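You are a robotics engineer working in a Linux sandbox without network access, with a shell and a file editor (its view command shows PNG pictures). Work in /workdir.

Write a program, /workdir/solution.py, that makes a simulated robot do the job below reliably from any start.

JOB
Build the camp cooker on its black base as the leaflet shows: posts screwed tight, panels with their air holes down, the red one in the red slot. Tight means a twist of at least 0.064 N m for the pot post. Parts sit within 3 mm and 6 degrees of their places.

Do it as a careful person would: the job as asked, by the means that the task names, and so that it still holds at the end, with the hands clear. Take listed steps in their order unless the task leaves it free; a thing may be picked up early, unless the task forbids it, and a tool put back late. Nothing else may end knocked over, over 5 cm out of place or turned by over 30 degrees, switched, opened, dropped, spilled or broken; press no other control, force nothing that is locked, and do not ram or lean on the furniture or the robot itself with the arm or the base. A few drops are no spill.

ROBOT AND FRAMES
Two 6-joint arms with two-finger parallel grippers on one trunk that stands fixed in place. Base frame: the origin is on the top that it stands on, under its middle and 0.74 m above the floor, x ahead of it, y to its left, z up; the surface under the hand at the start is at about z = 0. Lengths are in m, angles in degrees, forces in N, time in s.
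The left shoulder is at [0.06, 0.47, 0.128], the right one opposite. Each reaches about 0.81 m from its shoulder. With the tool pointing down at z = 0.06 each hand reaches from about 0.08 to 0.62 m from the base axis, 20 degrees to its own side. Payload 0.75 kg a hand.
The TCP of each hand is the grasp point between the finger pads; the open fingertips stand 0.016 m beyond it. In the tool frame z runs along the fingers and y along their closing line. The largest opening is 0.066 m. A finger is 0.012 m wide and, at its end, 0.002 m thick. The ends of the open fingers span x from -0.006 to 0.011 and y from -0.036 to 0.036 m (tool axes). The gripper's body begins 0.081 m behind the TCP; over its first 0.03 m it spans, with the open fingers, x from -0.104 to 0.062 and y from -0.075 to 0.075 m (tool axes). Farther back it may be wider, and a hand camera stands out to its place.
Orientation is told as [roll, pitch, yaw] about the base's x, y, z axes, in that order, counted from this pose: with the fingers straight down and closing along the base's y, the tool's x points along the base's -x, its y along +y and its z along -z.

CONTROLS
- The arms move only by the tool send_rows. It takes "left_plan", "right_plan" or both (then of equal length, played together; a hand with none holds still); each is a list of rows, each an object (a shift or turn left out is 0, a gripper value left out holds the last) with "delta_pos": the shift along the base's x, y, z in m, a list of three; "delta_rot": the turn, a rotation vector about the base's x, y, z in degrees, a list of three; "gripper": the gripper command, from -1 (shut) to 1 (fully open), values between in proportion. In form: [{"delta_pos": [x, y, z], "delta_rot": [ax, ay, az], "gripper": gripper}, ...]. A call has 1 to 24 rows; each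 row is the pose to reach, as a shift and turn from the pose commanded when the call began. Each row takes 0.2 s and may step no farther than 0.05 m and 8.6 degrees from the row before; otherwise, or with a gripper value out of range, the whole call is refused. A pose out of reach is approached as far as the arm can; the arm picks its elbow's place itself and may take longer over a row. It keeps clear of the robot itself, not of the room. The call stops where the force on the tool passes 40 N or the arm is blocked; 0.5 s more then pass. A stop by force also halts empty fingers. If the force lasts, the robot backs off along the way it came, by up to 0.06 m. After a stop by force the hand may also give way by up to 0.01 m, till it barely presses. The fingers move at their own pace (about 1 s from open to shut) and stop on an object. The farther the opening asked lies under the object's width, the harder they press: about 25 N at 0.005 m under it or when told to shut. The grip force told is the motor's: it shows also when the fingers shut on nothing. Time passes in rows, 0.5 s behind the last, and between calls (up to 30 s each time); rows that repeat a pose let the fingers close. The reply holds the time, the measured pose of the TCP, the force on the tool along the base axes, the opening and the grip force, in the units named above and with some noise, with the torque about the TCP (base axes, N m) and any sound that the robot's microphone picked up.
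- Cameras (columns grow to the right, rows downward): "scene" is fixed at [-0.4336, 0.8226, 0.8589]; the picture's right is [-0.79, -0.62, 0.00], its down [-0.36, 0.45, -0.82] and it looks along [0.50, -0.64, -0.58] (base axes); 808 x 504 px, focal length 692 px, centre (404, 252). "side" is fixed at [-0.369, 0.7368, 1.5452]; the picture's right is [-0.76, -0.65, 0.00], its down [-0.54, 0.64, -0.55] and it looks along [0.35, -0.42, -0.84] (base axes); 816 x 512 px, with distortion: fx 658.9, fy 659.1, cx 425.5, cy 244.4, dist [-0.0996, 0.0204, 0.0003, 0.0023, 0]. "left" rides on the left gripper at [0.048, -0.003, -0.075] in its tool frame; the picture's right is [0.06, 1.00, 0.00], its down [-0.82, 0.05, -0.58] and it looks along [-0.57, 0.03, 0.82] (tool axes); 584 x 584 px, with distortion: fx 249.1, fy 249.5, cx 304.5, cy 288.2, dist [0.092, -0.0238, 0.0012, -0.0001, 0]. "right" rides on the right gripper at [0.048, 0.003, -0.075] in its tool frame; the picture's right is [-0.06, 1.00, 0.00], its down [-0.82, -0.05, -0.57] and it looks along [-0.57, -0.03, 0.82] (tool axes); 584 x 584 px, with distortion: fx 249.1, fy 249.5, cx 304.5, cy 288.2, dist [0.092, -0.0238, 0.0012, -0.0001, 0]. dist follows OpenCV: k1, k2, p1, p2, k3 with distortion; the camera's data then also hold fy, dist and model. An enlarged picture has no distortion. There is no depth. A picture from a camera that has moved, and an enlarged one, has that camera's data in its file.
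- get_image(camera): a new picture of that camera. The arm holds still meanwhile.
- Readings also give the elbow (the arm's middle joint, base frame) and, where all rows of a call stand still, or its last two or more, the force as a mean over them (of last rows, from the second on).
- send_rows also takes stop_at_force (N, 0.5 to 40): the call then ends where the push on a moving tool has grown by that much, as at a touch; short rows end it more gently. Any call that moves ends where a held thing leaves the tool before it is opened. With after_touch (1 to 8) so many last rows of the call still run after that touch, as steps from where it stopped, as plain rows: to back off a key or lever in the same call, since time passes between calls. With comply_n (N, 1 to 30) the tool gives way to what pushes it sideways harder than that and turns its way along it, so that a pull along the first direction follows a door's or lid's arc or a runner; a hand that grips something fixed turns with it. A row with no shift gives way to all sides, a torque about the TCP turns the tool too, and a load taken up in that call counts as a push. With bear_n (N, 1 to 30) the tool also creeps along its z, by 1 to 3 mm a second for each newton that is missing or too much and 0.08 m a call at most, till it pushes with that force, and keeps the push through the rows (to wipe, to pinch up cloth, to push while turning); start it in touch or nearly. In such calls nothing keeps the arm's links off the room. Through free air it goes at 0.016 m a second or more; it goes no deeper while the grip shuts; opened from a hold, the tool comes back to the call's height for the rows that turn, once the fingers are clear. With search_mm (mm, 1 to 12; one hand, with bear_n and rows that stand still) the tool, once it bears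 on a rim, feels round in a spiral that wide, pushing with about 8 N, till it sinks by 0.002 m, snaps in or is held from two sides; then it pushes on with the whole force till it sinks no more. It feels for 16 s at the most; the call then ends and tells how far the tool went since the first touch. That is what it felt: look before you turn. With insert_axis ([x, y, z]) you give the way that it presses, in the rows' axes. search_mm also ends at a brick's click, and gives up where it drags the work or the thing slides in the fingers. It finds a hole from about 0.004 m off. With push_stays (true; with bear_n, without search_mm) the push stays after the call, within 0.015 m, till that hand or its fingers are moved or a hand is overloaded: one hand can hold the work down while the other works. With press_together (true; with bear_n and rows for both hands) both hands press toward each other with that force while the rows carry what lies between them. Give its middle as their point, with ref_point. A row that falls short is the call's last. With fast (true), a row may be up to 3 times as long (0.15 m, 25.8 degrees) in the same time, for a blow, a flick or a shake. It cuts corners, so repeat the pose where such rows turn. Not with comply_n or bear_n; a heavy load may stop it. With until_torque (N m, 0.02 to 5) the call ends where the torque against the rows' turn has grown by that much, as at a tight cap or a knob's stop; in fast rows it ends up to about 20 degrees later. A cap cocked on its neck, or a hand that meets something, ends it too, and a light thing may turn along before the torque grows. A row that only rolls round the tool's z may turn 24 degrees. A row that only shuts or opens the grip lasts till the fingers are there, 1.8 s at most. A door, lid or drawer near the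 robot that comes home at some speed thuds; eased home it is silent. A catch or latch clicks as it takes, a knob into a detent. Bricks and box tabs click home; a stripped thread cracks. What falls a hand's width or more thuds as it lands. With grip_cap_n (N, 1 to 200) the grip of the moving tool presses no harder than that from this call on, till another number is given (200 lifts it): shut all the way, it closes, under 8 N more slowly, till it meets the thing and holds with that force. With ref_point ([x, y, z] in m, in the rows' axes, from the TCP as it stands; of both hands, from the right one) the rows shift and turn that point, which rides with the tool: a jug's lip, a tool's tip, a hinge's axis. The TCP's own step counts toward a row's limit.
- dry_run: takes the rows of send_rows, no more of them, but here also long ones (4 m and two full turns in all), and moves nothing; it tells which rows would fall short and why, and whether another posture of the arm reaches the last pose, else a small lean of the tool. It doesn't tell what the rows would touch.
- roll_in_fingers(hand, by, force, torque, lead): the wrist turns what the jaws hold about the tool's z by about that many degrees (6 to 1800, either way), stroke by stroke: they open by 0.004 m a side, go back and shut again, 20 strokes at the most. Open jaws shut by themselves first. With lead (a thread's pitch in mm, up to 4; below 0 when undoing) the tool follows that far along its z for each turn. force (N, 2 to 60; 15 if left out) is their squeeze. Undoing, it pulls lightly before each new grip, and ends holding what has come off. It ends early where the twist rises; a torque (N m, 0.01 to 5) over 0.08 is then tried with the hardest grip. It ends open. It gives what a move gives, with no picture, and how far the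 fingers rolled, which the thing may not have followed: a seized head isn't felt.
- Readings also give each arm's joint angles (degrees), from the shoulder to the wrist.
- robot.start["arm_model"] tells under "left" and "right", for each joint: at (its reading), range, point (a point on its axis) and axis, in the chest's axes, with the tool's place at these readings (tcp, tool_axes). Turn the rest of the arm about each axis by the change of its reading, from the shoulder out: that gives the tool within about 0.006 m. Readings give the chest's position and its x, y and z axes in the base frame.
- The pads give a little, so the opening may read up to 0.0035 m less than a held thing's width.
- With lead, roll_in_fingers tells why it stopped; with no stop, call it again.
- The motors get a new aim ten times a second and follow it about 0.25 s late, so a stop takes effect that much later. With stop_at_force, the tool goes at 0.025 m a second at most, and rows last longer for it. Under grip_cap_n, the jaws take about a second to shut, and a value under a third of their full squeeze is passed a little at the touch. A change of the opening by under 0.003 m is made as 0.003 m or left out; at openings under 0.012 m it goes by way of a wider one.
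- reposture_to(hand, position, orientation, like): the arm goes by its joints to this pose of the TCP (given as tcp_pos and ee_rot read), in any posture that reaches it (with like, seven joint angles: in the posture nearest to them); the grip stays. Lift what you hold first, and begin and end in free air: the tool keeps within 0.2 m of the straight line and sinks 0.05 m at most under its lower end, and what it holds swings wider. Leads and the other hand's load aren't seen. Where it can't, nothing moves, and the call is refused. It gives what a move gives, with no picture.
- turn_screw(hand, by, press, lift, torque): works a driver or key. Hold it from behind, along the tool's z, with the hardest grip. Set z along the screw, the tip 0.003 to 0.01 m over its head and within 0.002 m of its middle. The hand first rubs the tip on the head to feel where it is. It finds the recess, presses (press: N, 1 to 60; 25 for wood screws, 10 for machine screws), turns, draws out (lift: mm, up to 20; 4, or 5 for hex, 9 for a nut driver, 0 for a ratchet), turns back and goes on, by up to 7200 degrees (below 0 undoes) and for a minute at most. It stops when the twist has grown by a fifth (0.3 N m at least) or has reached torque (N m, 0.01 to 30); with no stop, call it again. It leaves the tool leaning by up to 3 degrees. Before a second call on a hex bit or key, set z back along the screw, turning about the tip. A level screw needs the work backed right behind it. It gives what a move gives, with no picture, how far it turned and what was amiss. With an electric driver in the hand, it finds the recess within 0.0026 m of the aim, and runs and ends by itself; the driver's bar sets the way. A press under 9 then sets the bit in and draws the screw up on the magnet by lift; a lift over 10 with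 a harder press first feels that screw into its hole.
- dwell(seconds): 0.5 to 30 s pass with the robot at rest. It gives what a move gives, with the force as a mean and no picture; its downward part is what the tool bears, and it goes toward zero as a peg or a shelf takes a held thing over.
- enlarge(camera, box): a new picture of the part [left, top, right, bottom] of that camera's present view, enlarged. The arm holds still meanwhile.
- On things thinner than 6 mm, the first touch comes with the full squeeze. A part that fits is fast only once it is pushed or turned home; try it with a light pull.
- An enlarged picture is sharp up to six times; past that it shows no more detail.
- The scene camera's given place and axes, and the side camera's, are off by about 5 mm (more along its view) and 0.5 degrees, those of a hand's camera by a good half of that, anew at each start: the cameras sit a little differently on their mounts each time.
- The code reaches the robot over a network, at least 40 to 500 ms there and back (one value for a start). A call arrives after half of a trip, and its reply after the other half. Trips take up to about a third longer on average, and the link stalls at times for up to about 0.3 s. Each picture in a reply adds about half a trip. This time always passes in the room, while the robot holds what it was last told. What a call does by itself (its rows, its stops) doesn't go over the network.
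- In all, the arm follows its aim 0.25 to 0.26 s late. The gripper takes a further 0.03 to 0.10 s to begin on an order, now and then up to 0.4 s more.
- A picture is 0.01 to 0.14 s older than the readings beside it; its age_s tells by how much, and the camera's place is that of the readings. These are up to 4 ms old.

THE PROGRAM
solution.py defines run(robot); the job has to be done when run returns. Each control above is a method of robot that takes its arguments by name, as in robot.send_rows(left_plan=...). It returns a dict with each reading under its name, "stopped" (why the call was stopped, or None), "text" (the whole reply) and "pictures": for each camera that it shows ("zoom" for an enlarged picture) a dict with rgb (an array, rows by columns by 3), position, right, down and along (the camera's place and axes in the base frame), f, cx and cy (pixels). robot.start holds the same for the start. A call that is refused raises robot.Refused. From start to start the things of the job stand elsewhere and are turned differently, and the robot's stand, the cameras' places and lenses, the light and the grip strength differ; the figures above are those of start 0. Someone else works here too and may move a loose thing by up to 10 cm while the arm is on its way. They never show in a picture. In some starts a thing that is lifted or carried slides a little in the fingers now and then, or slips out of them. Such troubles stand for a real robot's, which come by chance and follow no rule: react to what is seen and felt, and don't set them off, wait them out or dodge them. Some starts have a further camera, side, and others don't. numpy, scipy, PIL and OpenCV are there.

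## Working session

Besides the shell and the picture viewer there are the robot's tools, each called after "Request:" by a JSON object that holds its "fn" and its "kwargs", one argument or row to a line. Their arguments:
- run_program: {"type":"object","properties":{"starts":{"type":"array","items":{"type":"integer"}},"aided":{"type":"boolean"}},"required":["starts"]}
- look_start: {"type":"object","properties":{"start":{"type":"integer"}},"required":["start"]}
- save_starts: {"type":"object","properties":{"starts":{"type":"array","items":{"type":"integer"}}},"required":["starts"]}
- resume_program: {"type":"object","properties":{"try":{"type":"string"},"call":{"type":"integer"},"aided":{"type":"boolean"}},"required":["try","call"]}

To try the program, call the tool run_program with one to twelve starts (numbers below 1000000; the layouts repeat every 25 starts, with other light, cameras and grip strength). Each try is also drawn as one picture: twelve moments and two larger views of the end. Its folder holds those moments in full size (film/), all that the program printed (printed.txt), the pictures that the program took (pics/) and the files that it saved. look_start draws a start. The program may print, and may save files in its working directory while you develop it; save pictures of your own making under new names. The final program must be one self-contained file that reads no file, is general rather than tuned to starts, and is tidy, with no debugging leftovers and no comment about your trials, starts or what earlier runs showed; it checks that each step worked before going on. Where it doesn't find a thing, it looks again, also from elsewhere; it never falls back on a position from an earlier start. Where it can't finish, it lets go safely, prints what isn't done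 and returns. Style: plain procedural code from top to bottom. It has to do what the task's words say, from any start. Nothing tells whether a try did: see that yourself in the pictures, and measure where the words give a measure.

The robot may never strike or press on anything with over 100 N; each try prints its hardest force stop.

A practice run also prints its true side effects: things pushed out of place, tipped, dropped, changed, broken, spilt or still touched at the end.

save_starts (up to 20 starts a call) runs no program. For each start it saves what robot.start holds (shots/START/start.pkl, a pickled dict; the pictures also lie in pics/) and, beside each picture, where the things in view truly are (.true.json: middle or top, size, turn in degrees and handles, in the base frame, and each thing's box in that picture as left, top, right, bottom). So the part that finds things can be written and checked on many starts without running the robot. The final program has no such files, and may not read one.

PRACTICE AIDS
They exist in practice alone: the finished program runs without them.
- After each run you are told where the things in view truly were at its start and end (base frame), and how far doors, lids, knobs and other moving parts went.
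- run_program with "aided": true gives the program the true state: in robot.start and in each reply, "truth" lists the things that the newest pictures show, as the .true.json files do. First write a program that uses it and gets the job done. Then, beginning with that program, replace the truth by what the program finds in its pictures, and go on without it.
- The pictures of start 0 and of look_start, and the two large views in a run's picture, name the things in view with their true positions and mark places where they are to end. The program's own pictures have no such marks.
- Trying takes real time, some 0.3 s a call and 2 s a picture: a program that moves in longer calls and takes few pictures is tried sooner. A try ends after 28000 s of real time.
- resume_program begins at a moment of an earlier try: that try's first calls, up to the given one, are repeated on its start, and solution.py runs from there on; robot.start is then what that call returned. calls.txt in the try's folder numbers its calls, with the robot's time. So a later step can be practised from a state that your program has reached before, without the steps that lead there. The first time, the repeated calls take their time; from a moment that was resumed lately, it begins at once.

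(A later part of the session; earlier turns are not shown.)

```bash
cd /workdir && cat src/40_cal.py src/50_plan.py
```

```text
# ---------------------------------------------------------------- calibration


def recalibrate(arm):
    """Fits the arm's unknowns to its sightings of the base and of its fingers; the first arm also places the base."""
    def base_at(x):
        return cell.base @ shift(*x[24:26]) @ spin(x[26]) if len(x) > 24 else cell.base

    def errors(x):
        mount, base = true_mount(arm, x[:24]), base_at(x)
        parts = [x[:24] / arm.doubt, untwist(inv(arm.mount_seen.pose) @ arm.mount @ inv(mount)) @ arm.mount_seen.weight]
        for seen in arm.sightings:
            camera = true_tool(arm, seen.joints, x[:24], seen.torques) @ mount
            miss = untwist(inv(seen.base) @ inv(camera) @ base) @ seen.weight
            parts.append(miss / (1 + miss @ miss / 60) ** 0.25 if len(arm.sightings) > 4 else miss)
        return np.concatenate(parts)
    x = np.r_[arm.unknowns, np.zeros(3 if arm.sightings and not cell.anchored else 0)]
    for _ in range(15):
        values, slopes = jacobian(errors, x)
        step = np.linalg.lstsq(slopes, values, rcond=None)[0]
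        x = x - step
        if np.abs(step).max() < 1e-4:
            break
    arm.unknowns, cell.base = x[:24], base_at(x)


def weight_of(fit, floor):
    return np.linalg.cholesky(inv(fit.covariance + np.diag(floor ** 2)))


def sight_fingers(arm):
    """The best fit of the hand's own fingers, seen at two openings, in the tool's frame."""
    views, results = [], []
    for width in (0.03, WIDEST):
        set_opening(arm, width)
        set_opening(arm, width)
        view = look(arm, apply(true_tool(arm), [(0, y, z) for y in (-0.04, 0.04) for z in (-0.015, 0.03)]))
        view.camera = arm.mount
        edges = [moved(shift(y=side * width / 2), FINGERS[side].edges) for side in (1, -1)]
        views.append((view, shape("finger", edges)))
    for (first, outline), blur in itertools.product(views, (2.5, 1.5)):
        pose, total = search_pose([first], outline, np.eye(4), spread(10, 7, 14, 0, 0, 0), blur, 5000), 0
        for view, fingers in views:
            fit = fit_pose([view], fingers, pose, spread(3, 0.25), prior=np.eye(4))
            pose, total = fit.pose, total + fit.share
        results.append((total, fit))
    return max(results, key=lambda result: result[0])[1]


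def calibrate_mount(arm):
    """Finds how the camera sits on the hand; where the fingers show badly it tries against another background."""
    side = np.sign(arm.shoulder[1])
    for x, y in ((0.25, 0.2), (0.38, 0.2), (0.3, 0.36)):
        fit = sight_fingers(arm)
        if fit.share > 0.75:
            arm.mount_seen = SimpleNamespace(pose=fit.pose, weight=weight_of(fit, spread(0.15, 0.02)))
            return recalibrate(arm)
        travel(arm, hand_pose((x, y * side, 0.22), -side * 30 * DEG))
    raise Trouble("the %s camera does not show its fingers" % arm.hand)


def top_view(view, centre, z, half, step=MM):
    """The picture as it would look from straight above on the plane at height z; rows run along x."""
    offsets = np.arange(-half, half + step / 2, step)
    x, y = np.meshgrid(centre[0] + offsets, centre[1] + offsets, indexing="ij")
    points = np.stack([x, y, np.full_like(x, z)], -1)
    return sample(view.image, pixels(view, apply(inv(view.camera), points))), points


def find_base(view):
    """The base anywhere under the camera, as this view's uncalibrated place has it; None if it is not there."""
    image, points = top_view(view, view.tool[:2, 3], MAT + 0.02, 0.3)
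    ridges = cv2.morphologyEx(image.max(2), cv2.MORPH_TOPHAT, np.ones((7, 7), np.uint8))
    ridges = cv2.GaussianBlur(ridges / (ridges + 25), (0, 0), 1.5)
    candidates = []
    for angle in np.arange(-30, 30, 3) * DEG:
        pattern = np.zeros((201, 201), np.float32)
        marks = np.round(apply(spin(angle), BASE.edges[:, :3]) / MM).astype(int) + 100
        pattern[marks[:, 0], marks[:, 1]] = 1
        match = cv2.matchTemplate(ridges, cv2.GaussianBlur(pattern, (0, 0), 2.5), cv2.TM_CCOEFF)
        _, merit, _, (column, row) = cv2.minMaxLoc(match)
        candidates.append((merit, angle, row + 100, column + 100))
    _, angle, row, column = max(candidates)
    pose = shift(*points[row, column, :2], MAT) @ spin(angle)
    pose = search_pose([view], BASE, pose, spread(8, 8, 16, 8, 8, 4), tries=6000)
    slot = line((-SLOT_RADIUS, -0.03, 0.02), (-SLOT_RADIUS, 0.03, 0.02), 20)[:, :3]
    reds = [redness(view, apply(pose @ spin(k * 60 * DEG), slot)) for k in range(6)]
    pose = pose @ spin(np.argmax(reds) * 60 * DEG)
    fit = fit_pose([view], BASE, pose, spread(10, 4), reaches=(4, 3, 2, 2))
    return fit if fit.share > 0.6 and fit.count > 150 and max(reds) > 0.25 else None


def note_sighting(view, fit):
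    arm = view.arm
    arm.sightings.append(SimpleNamespace(joints=view.joints, torques=weight_torques(arm, view.joints),
                                         base=inv(view.camera) @ fit.pose, weight=weight_of(fit, spread(0.12, 0.04))))
    recalibrate(arm)
    place_view(view)


def base_outline():
    return apply(cell.base, circle(0.092, 0.02, 12)[:, :3])


def viewpoint(target, heading, distance, lean=0.0, bank=0.0):
    """A hand pose from which the target shows in the middle of the picture's free half."""
    pose = hand_pose((0, 0, 0), heading, lean, bank)
    return shift(*(target - apply(pose, CAMERA + [-0.1 * distance, 0, distance]))) @ pose


def within_reach(arm, pose, pivot, elbow=32):
    """The pose, swung about the pivot toward the shoulder or away from it as little as the arm needs."""
    axis = np.cross([0, 0, 1], unit((pivot - arm.shoulder) * [1, 1, 0]))
    for angle in sorted(range(-50, 51, 2), key=abs):
        swung = shift(*pivot) @ frame(turn(axis * angle * DEG)) @ shift(*-pivot) @ pose
        if posture(arm, swung, elbow) is not None:
            return swung
    raise Trouble("the %s hand cannot reach %s" % (arm.hand, pivot.round(3)))


def locate_base(arm):
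    """Looks for the base from above, and sets the world frame by it if that is not yet done."""
    side = np.sign(arm.shoulder[1])
    first = np.array([0.33, 0.0, MAT]) if cell.base is None else cell.base[:3, 3]
    for offset in ((0, 0), (0.03, 0.08 * side), (-0.06, 0), (0.06, 0), (0, -0.08 * side), (0, 0.18 * side)):
        target = first + np.r_[offset, 0]
        travel(arm, within_reach(arm, viewpoint(target, bearing(target - arm.shoulder), 0.32), target))
        view = look(arm)
        fit = find_base(view)
        if fit is not None:
            if cell.base is None:
                middle = apply(fit.pose, [0, 0, 0.02])
                cell.base = shift(middle[0], middle[1], MAT) @ spin(bearing(fit.pose[:3, 0]))
            return note_sighting(view, fit)
    raise Trouble("the base was not found")


def calibrate_arm(arm):
    """Sights the base from several postures to learn where the hand really is."""
    if cell.anchored:
        arm.doubt[:6] = spread(15, 15, 4, 0.8, 0.8, 1.5)
    calibrate_mount(arm)
    locate_base(arm)
    side = np.sign(arm.shoulder[1])
    for heading, distance, lean, bank in ((0, 0.2, 10, 0), (60, 0.22, 0, 10), (120, 0.24, 0, 15), (30, 0.32, 40, 0),
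                                          (-30, 0.3, 40, 0), (-60, 0.22, 5, -10), (-120, 0.24, 0, -15)):
        centre = apply(cell.base, [0, 0, 0.02])
        toward = bearing(centre - arm.shoulder) + side * heading * DEG
        pose = viewpoint(centre, toward, distance, lean * DEG, side * bank * DEG)
        travel(arm, within_reach(arm, pose, centre))
        view = look(arm, base_outline(), margin=25 if len(arm.sightings) < 4 else 8)
        span = spread(14, 14, 10, 3, 3, 3) / len(arm.sightings) ** 0.5
        guess = search_pose([view], BASE, cell.base, span, blur=2, tries=4000)
        fit = fit_pose([view], BASE, guess, spread(10, 4), reaches=(5, 3, 2, 2))
        if fit.share > 0.6:
            note_sighting(view, fit)
    if len(arm.sightings) < 5:
        raise Trouble("the %s camera saw too little of the base" % arm.hand)
    cell.anchored = True


# ---------------------------------------------------------------- grips


def pinch(point, heading=0.0, lean=0.0):
    """The tool's pose that has the middle of its pads on the point (millimetres, degrees)."""
    return hand_pose(np.array(point) * MM, heading * DEG, lean * DEG) @ shift(*-PAD)


def handling(thing, turns, grips, footprint, width, clear, entry, slack=4.0, leeway=2.5, squeeze=200):
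    """How a kind of part is handled; lengths are in millimetres.

    turns: in how many turns about its axis it looks the same.
    grips: (tool pose, cost) in its frame.
    footprint: upright bars (end, end, radius, top) that enclose it.
    width, clear: the opening that holds it, and the one that passes round it.
    entry: how far above its seat it first meets it.
    slack, leeway: how far beside its seat it may be let go, and how far it may stay.
    """
    vars(thing).update(turns=turns, grips=grips, width=width * MM, clear=clear * MM, entry=entry * MM, slack=slack * MM,
                       leeway=leeway * MM, squeeze=squeeze, top=footprint[0][3] * MM,
                       height=max(bar[3] for bar in footprint) * MM,
                       footprint=[(np.r_[a, top] * MM, np.r_[b, top] * MM, r * MM) for a, b, r, top in footprint])


def disc(radius, top):
    return (0, 0), (0, 0), radius, top


def leaning(z, leans, offsets=(0,)):
    return [(pinch((x, 0, z), 0, lean), 0.06 * abs(lean) + 0.1 * abs(x)) for lean in leans for x in offsets]


def wall_grips(radius, z, azimuths, leans):
    return [(spin(azimuth * DEG) @ pinch((radius, 0, z), heading, lean), 0.08 * abs(lean))
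            for azimuth in azimuths for heading in (90, -90) for lean in leans]


def facing_handle(grips):
    """Makes a grip on the pot the dearer the farther it has the camera from the handle, which shows its turn."""
    return [(grip, cost + 40 * norm((apply(grip, CAMERA) - POT.handle[1])[:2])) for grip, cost in grips]


TABS = [(*apply(spin(k * DEG), [(52, -9, 0), (52, 9, 0)])[:, :2], 1.5, 22) for k in (60, 180, 300)]
POT_BARS = [disc(41, 70), ((-41, 0), (-66, 0), 3, 62)]
POT_BY_HANDLE = SimpleNamespace(**vars(POT))
handling(POST, 24, leaning(56, (0, 10, 16, 22, 30)), [disc(7.5, 70), disc(3, 83)],
         width=14.5, clear=36, entry=5.5)
handling(PAN, 72, wall_grips(33, 11.5, [0], (-5, 0, 5)), [disc(34, 16)],
         width=1.3, clear=18, entry=4.5, slack=2.2)
handling(STOVE, 24, leaning(23, (-18, -12, 0, 12, 18)), [disc(29.5, 44)],
         width=58, clear=66, entry=14, slack=1.4, leeway=1.5, squeeze=12)
handling(COVER, 24, leaning(11, (0, 10, 20)), [disc(18.5, 2), disc(6, 17)],
         width=12, clear=26, entry=5, slack=1.8, leeway=2.1)
handling(RING, 3, wall_grips(51.8, 13.5, [60], (-12, 0, 12)), [disc(56, 4)] + TABS,
         width=2.6, clear=18, entry=13.5)
handling(TALL_PANEL, 2, leaning(77, (0, 10, 20, 30)), [((-37, 0), (37, 0), 1.2, 85)],
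         width=2, clear=22, entry=12)
handling(RED_PANEL, 2, leaning(40, (0, 10, 20, 30), (0, -10, -20)), [((-37, 0), (37, 0), 1.2, 45)],
         width=2, clear=18, entry=8)
handling(POT, 1, facing_handle(wall_grips(40.3, 58, range(-120, 121, 30), (-12, 0, 12))), POT_BARS,
         width=1.5, clear=20, entry=19, slack=1.2, leeway=1.5)
handling(POT_BY_HANDLE, 1, leaning(55, (10, 20, 30), [-60]), POT_BARS,
         width=5.6, clear=24, entry=0)
handling(LID, 24, leaning(23, (-25, 0, 15, 20, 25, 35)), [disc(43, 12), disc(9, 30)],
         width=17, clear=36, entry=8, slack=1.6, leeway=1.9)
# A fallen post is gripped so far aslant that the hand stays above the mat as it stands it up, or squarely to shift it.
FALLEN_GRIPS = [(pinch((-2 * np.sign(lean), 0, z), 0, lean), 0.3 * (abs(lean) - 55) + 0.2 * abs(z - 56))
                for lean in (-62, -55, 55, 65) for z in (48, 56, 63)]
FALLEN_GRIPS += [(pinch((-2 * np.sign(lean), 0, z), 0, lean), 1) for lean in (-90, 90) for z in (12, 28, 44, 60)]
BASE.footprint = [(np.array([0, 0, 0.011]), np.array([0, 0, 0.011]), 0.1)] + [
    (*apply(spin(k * 60 * DEG), [(SLOT_RADIUS, -0.037, 0.022), (SLOT_RADIUS, 0.037, 0.022)]), 0.006) for k in range(6)]


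def hand_points(opening):
    """Points all over the fingers, the gripper's body and its camera, in the tool's frame."""
    levels = np.array([(16.6, -1.5, 9, 2), (0, -7, 12, 8), (-20, -15, 17, 19), (-40, -23, 22, 27), (-48, -26, 30, 28),
                       (-60, -29, 33, 29)]) * MM
    points = []
    for z in np.linspace(levels[-1, 0], levels[0, 0], 14):
        low, high, thick = (np.interp(-z, -levels[:, 0], levels[:, k]) for k in (1, 2, 3))
        points += [(x, side * (opening / 2 + y), z) for x in np.linspace(low, high, 7) for y in np.linspace(0, thick, 4)
                   for side in (1, -1)]
    camera = [CAMERA + (x, y, 0.003) for x in (-0.015, 0, 0.015) for y in (-0.018, 0, 0.018)]
    return np.r_[points, BODY, camera]


def obstacles(but=None):
    """The upright bars that enclose the known parts, the held one and this one left out."""
    placed = [(part.thing, pose_of(part)) for part in cell.parts
              if part is not but and part.pose is not None and part.carrier in (None, "base")]
    placed.append((BASE, cell.base))
    return [(apply(pose, a), apply(pose, b), r) for thing, pose in placed for a, b, r in thing.footprint]


def clearances(points, bars):
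    """How near the points come to the robot's trunk and to each bar."""
    rooms = [norm(points[:, :2], axis=1).min() - TRUNK]
    for a, b, radius in bars:
        along, offsets = (b - a)[:2], points[:, :2] - a[:2]
        offsets = offsets - np.clip(offsets @ along / (along @ along + 1e-12), 0, 1)[:, None] * along
        rooms.append(np.maximum(np.hypot(*offsets.T) - radius, points[:, 2] - max(a[2], b[2])).min())
    return np.array(rooms)


def awkwardness(arm, tool, points, bars):
    """The cost of a pose: a stretched or folded arm, little room, a grip that has just failed, a far-turned wrist."""
    wrist = apply(tool, [0, 0, -0.2]) + [0, 0, 0.035] - arm.shoulder
    folded = max(0.0, 0.24 - norm(wrist), 0.14 - shoulder_room(arm, tool))
    stretch = max(0.0, norm(wrist) - 0.572) / 0.01 + folded / 0.02
    if stretch > 3.5 or apply(tool, BODY)[:, 2].min() < MAT + 0.012:
        return np.inf
    crowding = np.exp(np.minimum(-clearances(apply(tool, points), bars) / 0.004, 4)).sum()
    repeats = sum(np.exp(-norm(gap(tool, snag) / spread(30, 35)) ** 2) for snag in cell.snags)
    turned = abs(wrap(bearing(-tool[:3, 0]) - bearing(wrist))) / np.pi
    return stretch ** 2 + 12 * crowding + 4 * repeats + turned + 20 * abs(tool[2, 1])


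def clear_of(thing, grip):
    """How far above the grip the fingertips are clear of the part."""
    return max(0.03, thing.height + 0.014 - apply(grip, [0, 0, TIP])[2])


def best_turn(arm, thing, pose, grip, points, bars):
    """Among the turns in which the thing looks the same, the pose that suits the grip best, and its cost."""
    bars = [bar for bar in bars if norm((bar[0] - pose[:3, 3])[:2]) < 0.16 + bar[2]]
    poses = [pose @ spin(2 * np.pi * k / thing.turns) for k in range(thing.turns)]
    costs = [awkwardness(arm, option @ grip, points, bars) for option in poses]
    lifts = np.eye(4), shift(z=clear_of(thing, grip) + 0.005)
    for k in np.argsort(costs)[:12]:
        if costs[k] < np.inf and all(posture(arm, lift @ poses[k] @ grip) is not None for lift in lifts):
            return poses[k], costs[k]
    return pose, np.inf


def mat_behind(part):
    """Where a part lies on the bare top, the raised mat may begin right behind it."""
    x, y, z = pose_of(part)[:3, 3]
    middle = np.array([x + 0.6 * part.thing.footprint[0][2] + 1.0, y, MAT])
    return [(middle, middle, 1.0)] if z < MAT / 2 else []


def has_fallen(part):
    return part.thing is POST and part.pose is not None and tilt_of(pose_of(part)) > 45 * DEG


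def opening_for(part):
    """How far the fingers open to pass round the part; a fallen post often lies close beside something."""
    return 0.025 if has_fallen(part) else part.thing.clear


def plan_move(part, seat):
    """The arm and grip that take the part from where it is to the seat (base frame), or None."""
    thing, bars, plans = part.thing, obstacles(but=part) + cell.pegs, []
    taking, leaving = hand_points(opening_for(part)), hand_points(min(thing.width + 0.008, WIDEST))
    for arm in cell.arms:
        for grip, cost in FALLEN_GRIPS if has_fallen(part) else thing.grips:
            start, first = best_turn(arm, thing, pose_of(part), grip, taking, bars + mat_behind(part))
            if first < np.inf:
                end, second = best_turn(arm, thing, cell.base @ seat, grip, leaving, bars)
                cost = cost + first + second
                plans.append(SimpleNamespace(arm=arm, grip=grip, start=start, seat=inv(cell.base) @ end, cost=cost))
    return min((plan for plan in plans if plan.cost < np.inf), key=lambda plan: plan.cost, default=None)


def plan_wedge(part, seat):
    """The arm and the grip, by the fingertips and a little askew, for the top of a panel that stands in its slot."""
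    bars, points, plans = obstacles(but=part), hand_points(part.thing.clear), []
    for lean, bank, x in itertools.product(range(-30, 31, 10), range(-16, 17, 8), (0, -20)):
        grip = hand_pose((x * MM, 0, part.thing.top - 0.002), 6 * DEG, lean * DEG, bank * DEG) @ shift(*-PAD)
        for arm in cell.arms:
            pose, cost = best_turn(arm, part.thing, cell.base @ seat, grip, points, bars)
            cost += 0.06 * abs(lean) + 0.05 * abs(bank) + 0.1 * abs(x)
            plans.append(SimpleNamespace(arm=arm, grip=grip, start=pose, seat=inv(cell.base) @ pose, cost=cost))
    if min(plan.cost for plan in plans) == np.inf:
        raise Trouble("no hand can reach the %s in its slot" % part.thing.name)
    return min(plans, key=lambda plan: plan.cost)


def aloft(arm, tool):
    """The pose raised till the hand and what it holds pass over everything."""
    points = [apply(part.pose, part.thing.points * [1, 1, 0]) for part in cell.parts if part.carrier == arm.hand]
    points = apply(tool, np.concatenate(points + [BODY, [(0, 0, TIP)]]))
    lowest = points[points[:, 2].argmin()]
    tops = [max(a[2], b[2]) for a, b, _ in obstacles()] if cell.base is not None else []
    rise = max(0.0, max(tops + [MAT + TALL_PANEL.height]) + 0.02 - lowest[2])
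    raised = shift(z=rise) @ tool
    return raised if posture(arm, raised) is not None else within_reach(arm, raised, lowest + [0, 0, rise], elbow=22)


def carry(arm, goal):
    """Goes up, across and down to the goal."""
    here = true_tool(arm)
    if norm(gap(here, goal)[:2]) < 0.015 and norm(gap(here, goal)[3:]) < 20 * DEG:
        return travel(arm, goal)
    ends = (aloft(arm, here), here), (aloft(arm, goal), goal)
    travel(arm, *[above for above, end in ends if above[2, 3] > end[2, 3] + 0.003], goal)


def park(arm):
    side = np.sign(arm.shoulder[1])
    carry(arm, hand_pose((0.30, 0.36 * side, 0.22), -side * 30 * DEG))


def take_turn(arm):
    """Gets the other arm out of this one's way."""
    for other in cell.arms:
        if other is not arm and true_tool(other)[1, 3] * np.sign(other.shoulder[1]) < 0.3:
            park(other)
```

```bash
cd /workdir && cat src/55_find.py
```

```text
# ---------------------------------------------------------------- finding the parts

BENCH = (0.08, 0.5), (-0.47, 0.52)
LEAFLET_EDGE = 0.46
RACK_PITCH = 0.045


def panel_sketch(panel, bright, half):
    """A panel from afar: its top edge shines as a broad stripe."""
    edges = [line((-0.033, side * half, panel.top), (0.033, side * half, panel.top), 20, -side * bright)
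             for side in (1, -1)]
    edges += [line((x, 0, 0.014), (x, 0, panel.top - 0.005), 10) for x in (-0.038, 0.038)]
    return shape(panel.name, edges)


def fallen_sketch():
    """A post that lies along x, from above: its outline, brighter within."""
    corners = np.array([(-40, 0, 7.5), (-40, 7.4, 7.5), (30, 7.4, 7.5), (30, 3, 7.5), (40, 3, 7.5), (43, 0, 7.5)]) * MM
    return shape("fallen post", [line(a * [1, side, 1], b * [1, side, 1], count, -side)
                                 for a, b, count in zip(corners, corners[1:], (5, 12, 3, 6, 2)) for side in (1, -1)])


FALLEN_POST = fallen_sketch()
LYING = shift(-0.04, 0, 0.0075) @ frame(turn([0, 90 * DEG, 0]))
SKETCHES = {"tall panel": panel_sketch(TALL_PANEL, 1, 0.003), "red panel": panel_sketch(RED_PANEL, 0, 0.002)}


def nearest_views(views, point, count):
    """The views that have the point in their picture, the nearest first."""
    views = [view for view in views if in_picture(view, pixels(view, apply(inv(view.camera), point)), -30)]
    return sorted(views, key=lambda view: norm(view.camera[:3, 3] - point))[:count]


def scan(views, sketch, yaws, centre, reach):
    """Poses on the mat within reach of the centre at which the views show edges like the sketch's, the best first."""
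    side, found = 0.048, []
    grid = np.array([(x, y, 0) for x in np.arange(0, side, 0.004) for y in np.arange(0, side, 0.004)])
    for corner in [(x, y, MAT) for x in np.arange(*BENCH[0], side) for y in np.arange(*BENCH[1], side)]:
        middle = corner + grid.mean(0)
        near = nearest_views(views, middle, 4) if norm((middle - centre)[:2]) < reach else []
        for yaw in np.radians(yaws):
            poses, merit = np.tile(spin(yaw), (len(grid), 1, 1)), np.zeros(len(grid))
            poses[:, :3, 3] = corner + grid
            for view in near:
                edges = own_edges(sketch, apply(spin(-yaw), view.camera[:3, 3] - middle))
                merit += np.maximum(agreement(view, poses, edges[::len(edges) // 40 + 1], 1.6), 0) ** 2
            found += [(merit[k], poses[k]) for k in np.argsort(-merit)[:4] if merit[k] > 0]
    return [pose for _, pose in sorted(found, key=lambda entry: -entry[0])]


def leading(poses, apart, admitted):
    """The first six of the admitted poses that lie so far apart."""
    chosen = []
    for pose in poses:
        if len(chosen) < 6 and all(norm((pose - other)[:2, 3]) > apart for other in chosen) and admitted(pose):
            chosen.append(pose)
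    return chosen


def likeness(views, thing, pose):
    """How well the views bear the pose out, from 0 to 1."""
    if thing.name.endswith("panel"):
        top_edge = apply(pose, line((-0.03, 0, thing.top - 0.002), (0.03, 0, thing.top - 0.002), 15)[:, :3])
        if (max(redness(view, top_edge) for view in views) > 0.4) != (thing is RED_PANEL):
            return 0.0
    shown = [(view, showing(view, thing, pose)) for view in views]
    total = sum(len(edges) * agreement(view, pose[None], edges, 0.8)[0] for view, edges in shown if len(edges))
    return total / (sum(len(edges) for _, edges in shown) + 15)


def examine(views, thing, pose, racked=False):
    """Works a rough pose out fully. Gives its likeness, counted higher for a panel in the racks, and the pose."""
    views, pivot = nearest_views(views, pose[:3, 3], 3), shift(z=thing.top)
    if not views:
        return 0.0, pose
    if thing.turns == 2:
        span = spread(2, 11, 3, 7, 1, 1.5) if racked else spread(18, 5, 3, 7, 2, 7)
    else:
        span = spread(7, 7, 9, *[7 if thing.top > 0.04 else 16] * 2, 0)
    pose = search_pose(views, thing, pose, span, 1.3, 3000, pivot)
    turned = [pose @ spin(yaw) for yaw in np.arange(0, 360 / thing.turns, 3) * DEG]
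    if thing.name == "pot":
        pose = max(turned, key=lambda option: handle_blues(views, option).clip(0).sum())
    elif thing is RING:
        pose = max(turned, key=lambda option: likeness(views, thing, option))
    pose = fit_pose(views, thing, pose, loose_doubt(thing), (3, 2, 2), pivot=pivot).pose
    merit = likeness(views, thing, pose) * (1.5 if racked else 1)
    if apply(pose, thing.points)[:, 2].min() < -0.007 or (thing.turns == 2 and tilt_of(pose) > 13 * DEG):
        merit /= 2
    return merit, upright_under(apply(pose, [0, 0, thing.top]), pose) if thing.turns == 2 else pose


def upright_under(point, pose):
    return shift(point[0], point[1], MAT) @ spin(bearing(pose[:3, 0]))


def loose_doubt(thing):
    return spread(4, 4, 3, 4, 4, 4 if thing.turns < 6 else 0.01)


def is_free(thing, pose):
    """Whether a thing at this pose would stand clear of the base and of the parts already known."""
    a, b, radius = thing.footprint[0]
    return clearances(apply(pose, np.linspace(a, b, 5)) * [1, 1, 0], obstacles()).min() > max(radius - 0.012, 0.008)


def beside_panels():
    """Where a panel would stand in the racks next to those of the loose panels that are known."""
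    loose = [part.pose for part in cell.parts if part.thing.turns == 2 and part.carrier is None]
    return [pose @ shift(y=side * RACK_PITCH) for pose in loose if pose is not None for side in (1, -1)]


def find(views, thing, last=None):
    """Gives poses to the missing parts of a kind that the views show; with a last pose, only round that."""
    missing = [part for part in cell.parts if part.thing is thing and part.pose is None]
    if not missing:
        return
    centre, reach = (np.zeros(3), 1.0) if last is None else (last[:3, 3], 0.17)
    yaws = range(0, 180, 10) if thing.turns == 2 else [0]
    rough, examined = scan(views, SKETCHES.get(thing.name, thing), yaws, centre, reach), {}
    for part in missing:
        chosen = leading(rough, 0.025, lambda pose: is_free(thing, pose))
        racks = beside_panels() + ([] if last is None else [upright_under(centre, last)])
        racks = [pose for pose in racks if thing.turns == 2 and norm((pose[:3, 3] - centre)[:2]) < reach]
        for k, pose in enumerate(racks + chosen):
            if pose.tobytes() not in examined and is_free(thing, pose):
                examined[pose.tobytes()] = examine(views, thing, pose, k < len(racks))
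        merit, pose = max((entry for entry in examined.values() if is_free(thing, entry[1])),
                          key=lambda entry: entry[0], default=(0, None))
        if merit < {"post": 0.3, "tall panel": 0.3, "red panel": 0.18}.get(thing.name, 0.38):
            return
        part.pose, part.carrier = pose, None


def yellowness(view):
    """The view with only the yellowness of its picture, in which brass stands out from the mat."""
    _, green, blue = view.image.transpose(2, 0, 1)
    image = np.dstack([255 * (green - blue) / (green + blue + 20)] * 3)
    return SimpleNamespace(**{**vars(view), "image": image, "slopes": {}})


def find_fallen(views, last):
    """The pose of a post that lies on its side, or None; with a last pose, only round that."""
    views, found = [yellowness(view) for view in views], []
    centre, reach = (np.zeros(3), 0.6) if last is None else (last[:3, 3], 0.17)
    poses = scan(views, FALLEN_POST, range(0, 360, 8), centre, reach)
    for rough in leading(poses, 0.012, lambda pose: pose[0, 3] < LEAFLET_EDGE):
        near = nearest_views(views, rough[:3, 3], 3)
        for pose in rough, rough @ shift(-0.01) @ spin(np.pi):
            pose = search_pose(near, FALLEN_POST, pose, spread(12, 4, 9, 0, 6, 6), 1.3, 3000)
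            found.append((likeness(near, FALLEN_POST, pose), pose @ LYING))
    merit, pose = max(found, key=lambda entry: entry[0], default=(0, None))
    return pose if merit > 0.4 else None


def find_again(views, part, last=None):
    """Looks for one part in new views; a post may have fallen over."""
    part.pose = find_fallen(views, last) if part.thing is POST else None
    find(views, part.thing, last)


def look_down(arm, spot, swing=0.0):
    """A wide picture of the mat round the spot."""
    target = np.r_[spot[:2], MAT]
    carry(arm, within_reach(arm, viewpoint(target, bearing(target - arm.shoulder) + swing, 0.32, -10 * DEG), target))
    return look(arm)


def survey(arm, swing=0.0):
    """Pictures of this arm's half of the mat."""
    side = np.sign(arm.shoulder[1])
    take_turn(arm)
    set_opening(arm, WIDEST)
    return [look_down(arm, (x, y * side), swing) for x, y in ((0.2, 0.08), (0.36, 0.15), (0.36, 0.34), (0.19, 0.34))]


def look_for(part, last=None):
    """Looks for a part round the place where it was last, then all over the mat from new sides."""
    part.pose, part.carrier = None, None
    if last is not None:
        spot = last[:3, 3]
        arm = min(cell.arms, key=lambda arm: norm(arm.shoulder - spot))
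        take_turn(arm)
        set_opening(arm, WIDEST)
        find_again([look_down(arm, spot, swing * DEG) for swing in (-40, 0, 40)], part, last)
    for swing in (25, -25):
        if part.pose is None:
            find_again([view for arm in cell.arms for view in survey(arm, swing * DEG)], part)
    if part.pose is None:
        raise Trouble("the %s was not found" % part.thing.name)
```

```bash
cd /workdir && cat src/60_move.py
```

```text
# ---------------------------------------------------------------- taking and putting


def sight_base(arm):
    """Notes where the base is now; it slides a little when it is worked on."""
    view, doubt = look(arm, base_outline(), margin=4), spread(2, 2, 1, 0.3, 0.3, 1)
    near = fit_pose([view], BASE, cell.base, doubt, reaches=(5, 3, 2, 2))
    for span, tries, share, count in ((spread(4, 4, 0.5, 0, 0, 3), 800, 0.55, 25),
                                      (spread(40, 40, 0.5, 0, 0, 15), 15000, 0.75, 60)):
        guess = search_pose([view], BASE, cell.base, span, 2, tries)
        fit = fit_pose([view], BASE, guess, doubt, reaches=(5, 3, 2, 2))
        fit = fit if fit.share > near.share + 0.1 else near
        if fit.share > share and fit.count > count:
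            cell.base = shift(*fit.pose[:3, 3]) @ spin(bearing(fit.pose[:3, 0]))
            return


def sight_standing(arm, thing, pose, off, views, least=0.55):
    """Adds a close view of a part that should stand within so many millimetres of the pose. Gives its pose, or None."""
    views.append(look(arm, apply(pose, thing.points), margin=25))
    pivot, doubt, prior = shift(z=thing.top), loose_doubt(thing), None
    if thing.turns != 2:
        yaw = {1: 18 + off, 3: 4 + 2 * off}.get(thing.turns, 0)
        span = spread(off + 4, off + 4, 3 * len(views), 2 + off / 2, 2 + off / 2, yaw)
    elif len(views) > 1:
        span = spread(off + 3, off + 8, 7, 8, 10, 2 + off)
    else:
        pivot, span = shift(z=0.005), spread(3 + 1.5 * off, 1.5 * off, 0, 8, 0, 1 + off)
        doubt, prior = span + spread(0.3, 0.15), pose
    best = SimpleNamespace(pose=pose, share=0.0)

    def search(middle, scope, blur, tries):
        if best.share >= 0.8:
            return best
        guess = search_pose(views, thing, middle, scope, blur, tries, pivot)
        return max(best, fit_pose(views, thing, guess, doubt, (6, 4, 3, 2), prior, pivot), key=lambda fit: fit.share)
    for blur in (2, 3, 1.5):
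        best = search(pose, span, blur, 6000)
    for blur in (3, 2) if thing.turns != 2 else ():
        best = search(pose, span * [1, 1, 3, 3, 3, 1], blur, 18000)
        best = search(best.pose, spread(2, 2, 4, 5, 5, 0) + span * [0, 0, 0, 0, 0, 0.25], blur / 2, 6000)
    if thing is POT and (handle_blues(views, best.pose) - 0.05).clip(-0.05, 0.05).sum() < 0:
        return None
    return best.pose if best.share > (least if prior is None else max(least, 0.66)) else None


def step_aside(arm, target):
    """Moves the camera to see the target from another side."""
    ahead, now = bearing(target - arm.shoulder), bearing(-true_tool(arm)[:3, 0])
    heading = ahead - np.copysign(60 * DEG, wrap(now - ahead))
    carry(arm, aloft(arm, within_reach(arm, viewpoint(target, heading, 0.16, 10 * DEG), target)))


def check_grip(arm, thing):
    if cell.reading[arm.hand + "_finger_force"] < 3:
        take_reading(cell.robot.dwell(seconds=1.5))
    if not max(EMPTY, thing.width - 0.005) < arm.opening < thing.width + 0.003:
        raise Lost("the %s is not in the fingers" % thing.name)


def sight_held(arm, part):
    """Notes how the part sits in the fingers, where it may slide (a panel in its plane). Tells whether it showed."""
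    thing = part.thing
    check_grip(arm, thing)
    view = look(arm, apply(pose_of(part), thing.points))
    pose, pivot = view.tool @ part.pose, inv(part.pose) @ shift(*PAD)
    play = spread(1, 0.4, 1, 0.3, 2, 0.5) if thing.turns == 2 else spread(1.5, 1, 1.5, 3, 3, 2)
    best = fit_pose([view], thing, pose, play, (5, 4, 3, 2), pivot=pivot)
    margin, good = (0.025, 0.96) if thing.turns == 2 else (0.08, 0.85)
    for k, scales in enumerate(([3, 2, 3, 1, 2, 1], [5, 2, 9, 2, 8, 2], [9, 2, 16, 4, 10, 2])):
        if best.share < good - 0.05 * k:
            guess = search_pose([view], thing, pose, play * scales, 1.5, 5000 * 2 ** k, pivot)
            fit = fit_pose([view], thing, guess, play * scales, (4, 3, 2), pose, pivot)
            best = fit if fit.share > max(0.65 + 0.05 * k, best.share + margin) else best
    if best.share > 0.5:
        slip = untwist(inv(pose @ pivot) @ best.pose @ pivot) * ([1, 0, 1, 0, 1, 0] if thing.turns == 2 else 1)
        part.pose = shift(*PAD) @ twist(slip) @ inv(pivot)
    return best.share > 0.5


def hover(plan, part, pose):
    """Brings the open hand over the part at this pose."""
    take_turn(plan.arm)
    set_opening(plan.arm, opening_for(part))
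    carry(plan.arm, shift(z=clear_of(part.thing, plan.grip)) @ pose @ plan.grip)


def half_way(pose, panel):
    """Where the fingers meet a leaning panel: stood up about its middle, but left as it is within its own plane."""
    middle = shift(z=0.55 * panel.top)
    return righted(pose @ middle, unit([0, 0, 1] - pose[2, 0] * pose[:3, 0])) @ inv(middle)


def grasp(plan, part):
    """Sights the part from close by, gets the fingers round it and shuts them."""
    arm, thing, pose = plan.arm, part.thing, plan.start
    lift = shift(z=clear_of(thing, plan.grip))
    hover(plan, part, pose)
    for _ in range(3):
        pose = sight_standing(arm, thing, pose, 4, [])
        if pose is None:
            raise Lost("the %s is not where it was" % thing.name)
        part.pose, part.carrier = pose, None
        goal = (half_way(pose, thing) if thing.turns == 2 else pose) @ plan.grip
        if norm(gap(true_tool(arm), goal)[:2]) < 0.005:
            break
        carry(arm, lift @ goal)
    blocked = not creep(arm, goal, learn=0.5) or (gap(goal, true_tool(arm))[2] > 0.0035 and arm.force[2] > 10)
    if not blocked:
        settle(arm, goal)
    if blocked or norm(apply(inv(true_tool(arm)) @ goal, PAD) - PAD) > 0.005:
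        creep(arm, lift @ goal)
        raise Trouble("the fingers did not get round the %s" % thing.name)
    set_opening(arm, 0, grip_cap_n=thing.squeeze)
    part.plan, plan.start, plan.gripped = plan, part.pose, true_tool(arm)
    x, _, z = apply(inv(plan.gripped) @ goal, PAD) - PAD
    part.pose, part.carrier = shift(x, 0, z) @ inv(plan.grip), arm.hand
    check_grip(arm, thing)


def take(plan, part):
    """Grips the part and lifts it clear."""
    grasp(plan, part)
    creep(plan.arm, shift(z=0.03) @ plan.gripped, pace=0.008)
    sight_held(plan.arm, part)


def off_seat(thing, pose, seat):
    """How far beside and above its seat a part is: a panel by its foot, a round part by its rim."""
    mark = [0, 0, 0.005 if thing.turns == 2 else thing.top]
    offset = apply(pose, mark) - apply(seat, mark)
    return norm(offset[:2]), offset[2]


def put(plan, part):
    """Sets the held part into its seat. Where it lands on a rim it is lifted and tried again, a little to one side."""
    arm, thing = plan.arm, part.thing

    def goal(z, aside=(0, 0)):
        return shift(*aside, z) @ cell.base @ plan.seat @ inv(part.pose)
    height, blocked = thing.entry + 0.005, 0
    carry(arm, goal(thing.entry + 0.016))
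    for attempt in range(10):
        sight_base(arm)
        if not (sight_held(arm, part) or sight_held(arm, part)):
            raise Trouble("the %s does not show in the fingers" % thing.name)
        aside = 0.0007 * max(0, blocked - 1) ** 0.5 * spin(2.4 * blocked)[:2, 0]
        creep(arm, goal(height, aside), learn=0.6)
        settle(arm, goal(height, aside), part.pose[:3, 3], 1.3 * MM, 2)
        if thing.entry > 0.01 and height > thing.entry:
            creep(arm, goal(thing.entry - 0.007, aside), learn=0)
        if off_seat(thing, pose_of(part), cell.base @ plan.seat)[1] < thing.entry - 0.002 or thing.entry < 0.01:
            creep(arm, goal(-0.002, aside), learn=0)
            short = off_seat(thing, pose_of(part), cell.base @ plan.seat)[1]
            if 1.2 * MM < short < max(0.0034, 0.5 * thing.entry):
                creep(arm, goal(-0.002 - short, aside), learn=0)
        sight_held(arm, part)
        beside, above = off_seat(thing, pose_of(part), cell.base @ plan.seat)
        if above > max(0.0034, 0.3 * thing.entry) or beside > thing.slack + 0.002:
            blocked, height = blocked + 1, thing.entry + 0.005
        elif beside > thing.slack + 0.1 * MM * attempt:
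            height = 0.005
        else:
            return
        creep(arm, goal(height + 0.003, aside), learn=0.6)
    raise Trouble("the %s did not go into its seat" % thing.name)


def release(plan, part):
    """Takes the push off, opens the fingers and draws them away."""
    arm, thing = plan.arm, part.thing
    seated = true_tool(arm)
    creep(arm, shift(z=0.001) @ seated, learn=0)
    risen = gap(seated, true_tool(arm))[2]
    if risen > 2.5 * MM:
        creep(arm, shift(z=0.001 - risen) @ seated, learn=0)
    here = true_tool(arm)
    part.pose, part.carrier = inv(cell.base) @ pose_of(part), "base"
    set_opening(arm, min(WIDEST, thing.width + 0.012))
    creep(arm, shift(z=clear_of(thing, plan.grip)) @ here, pace=0.008)


def slide(plan, part):
    """Slides a part back into its seat without lifting it; one that rides on something is drawn off it by its foot."""
    grasp(plan, part)
    beyond = plan.start[:2, 2] * part.thing.top * (tilt_of(plan.start) > 4 * DEG)
    goal = shift(*beyond) @ cell.base @ plan.seat @ inv(part.pose)
    creep(plan.arm, goal, learn=0.5)
    settle(plan.arm, goal, part.pose[:3, 3], 0.8 * MM)
    release(plan, part)


def sits_well(part, seat):
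    """Whether the part is in its seat; a panel may still lean there."""
    thing = part.thing
    beside, above = off_seat(thing, part.pose, seat)
    turned = abs(wrap(bearing(part.pose[:3, 0]) - bearing(seat[:3, 0]), 2 * np.pi / thing.turns)) * (thing.turns < 6)
    upright = tilt_of(part.pose) < (8 if thing.turns == 2 else 5) * DEG
    return beside < min(part.leeway, 2.7 * MM) and abs(above) < 2.3 * MM and turned < 3.5 * DEG and upright


def is_seated(arm, part, seat):
    """Sights the part on the base and tells whether it sits as it should; in doubt it looks from a second side too."""
    thing, views, top = part.thing, [], shift(z=part.thing.top)
    upright = righted(inv(cell.base) @ pose_of(part) @ top) @ inv(top)
    expected = seat if thing.turns == 2 or has_fallen(part) else upright
    for off in (0, 6):
        if views:
            step_aside(arm, apply(cell.base @ expected, [0, 0, thing.top]))
        sight_base(arm)
        pose = sight_standing(arm, thing, cell.base @ expected, off, views)
        if pose is not None:
            part.pose, part.carrier = inv(cell.base) @ pose, "base"
            if sits_well(part, seat):
                return True
    if pose is None:
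        raise Lost("the %s does not show in its seat" % thing.name)
    return False


def stands_firm(part, seat, within):
    """Whether a panel is upright in its slot; a tall one only stays so if it also sits there corner to corner."""
    lean = apply(inv(seat) @ part.pose, [0, 0, part.thing.top])[1]
    askew = abs(wrap(bearing(part.pose[:3, 0]) - bearing(seat[:3, 0]), np.pi))
    return abs(lean) < min(within, 0.05 * part.thing.top) and (askew > 0.3 * DEG or part.thing is RED_PANEL)


def wedge(part, seat):
    """Stands a panel upright: it is loose in its slot, so its top is pinched askew and let go till it stays."""
    thing = part.thing
    plan = plan_wedge(part, seat)
    arm, top = plan.arm, [0, 0, thing.top]
    take_turn(arm)
    set_opening(arm, thing.clear)
    astride = shift(*(apply(part.pose, top) - apply(seat, top)) / 2) @ plan.seat @ plan.grip
    carry(arm, shift(z=0.025) @ cell.base @ astride)
    sight_base(arm)
    creep(arm, cell.base @ astride, learn=0.5)
    against = np.zeros(3)
    for attempt in range(14):
        settle(arm, cell.base @ shift(*against) @ plan.seat @ plan.grip, PAD, 0.9 * MM, 4)
        set_opening(arm, 0, grip_cap_n=thing.squeeze)
        set_opening(arm, thing.clear)
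        sight_base(arm)
        pose = sight_standing(arm, thing, cell.base @ seat, 0, [])
        if pose is None:
            break
        part.pose = inv(cell.base) @ pose
        if stands_firm(part, seat, min(1.4 + 0.2 * attempt, 2.8) * MM):
            break
        upward = unit(apply(seat, top) - apply(part.pose, top)) * [1, 1, 0]
        against = np.clip(against + 0.5 * MM * upward, -3 * MM, 3 * MM)
    creep(arm, shift(z=0.03) @ true_tool(arm), pace=0.008)
    return arm


def stand_panel(part, seat):
    """Sees to it that a panel in its slot stands upright. Tells whether it does."""
    for _ in range(3):
        if not stands_firm(part, seat, 2.8 * MM) and not is_seated(wedge(part, seat), part, seat):
            return False
    return stands_firm(part, seat, 2.8 * MM)


# ---------------------------------------------------------------- screwing

STROKE = 310 * DEG


def screwing_grip(arm, part, roll):
    """The hand upright on the post, its wrist rolled so far clockwise from the middle."""
    spot = np.r_[apply(cell.base, part.seat[:3, 3])[:2], cell.base[2, 3] + PLATE + 0.058]
    joints = posture(arm, hand_pose(spot, bearing(spot - arm.shoulder)) @ shift(*-PAD), elbow=16)
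    if joints is None:
        raise Trouble("the %s hand cannot reach the post" % arm.hand)
    return hand_pose(spot, bearing(spot - arm.shoulder)) @ spin(roll - joints[5] * arm.clockwise) @ shift(*-PAD)


def roll_to(arm, part, roll, step=22 * DEG, **options):
    """Rolls the hand round the post. Tells whether it got there."""
    first, path = arm.joints[5] * arm.clockwise, [arm.joints]
    for angle in np.linspace(first, roll, int(abs(roll - first) / step) + 2)[1:]:
        path.append(solve_joints(arm, screwing_grip(arm, part, angle), path[-1]))
    return send_path(arm, path[1:], 0.5 * ("until_torque" not in options), fast=step > 8 * DEG, **options)


def grip_post(arm, part, roll):
    """Opens, rolls back and takes the post anew in the middle of the pads."""
    set_opening(arm, 0.03)
    roll_to(arm, part, roll)
    sight_base(arm)
    settle(arm, screwing_grip(arm, part, roll), PAD, 1.5 * MM, 2)
    set_opening(arm, 0, grip_cap_n=POST.squeeze)
    check_grip(arm, POST)


def over_post(arm, part, roll):
    grip = screwing_grip(arm, part, roll)
    return within_reach(arm, shift(z=0.048) @ grip, apply(shift(z=0.048) @ grip, PAD), elbow=24)


def screw(part):
    """Screws a post that stands on its stud down, stroke by stroke, till the fingers slip on it."""
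    spot = pose_of(part)[:3, 3]
    arm = min(cell.arms, key=lambda arm: norm(arm.shoulder + arm.unknowns[:3] - spot))
    take_turn(arm)
    set_opening(arm, 0.03)
    carry(arm, over_post(arm, part, 0))
    if not (is_seated(arm, part, part.seat) or sits_well(part, shift(z=-THREAD) @ part.seat)):
        raise Trouble("the post does not stand on its stud")
    carry(arm, over_post(arm, part, 0))
    creep(arm, screwing_grip(arm, part, 0))
    tight = False
    for _ in range(12):
        grip_post(arm, part, -STROKE / 2)
        if roll_to(arm, part, STROKE / 2, until_torque=0.08):
            continue
        grip_post(arm, part, -25 * DEG)
        roll_to(arm, part, 25 * DEG, 5 * DEG, until_torque=0.25)
        tight = cell.reading[arm.hand + "_moment"][2] > 0.09 and arm.opening > POST.width - 0.0015
        if tight:
            break
    set_opening(arm, 0.03)
    creep(arm, over_post(arm, part, arm.joints[5] * arm.clockwise), pace=0.008)
    part.pose = shift(z=-THREAD) @ part.seat
    if not (tight and is_seated(arm, part, shift(z=-THREAD) @ part.seat)):
        raise Trouble("the post did not get tight")
```

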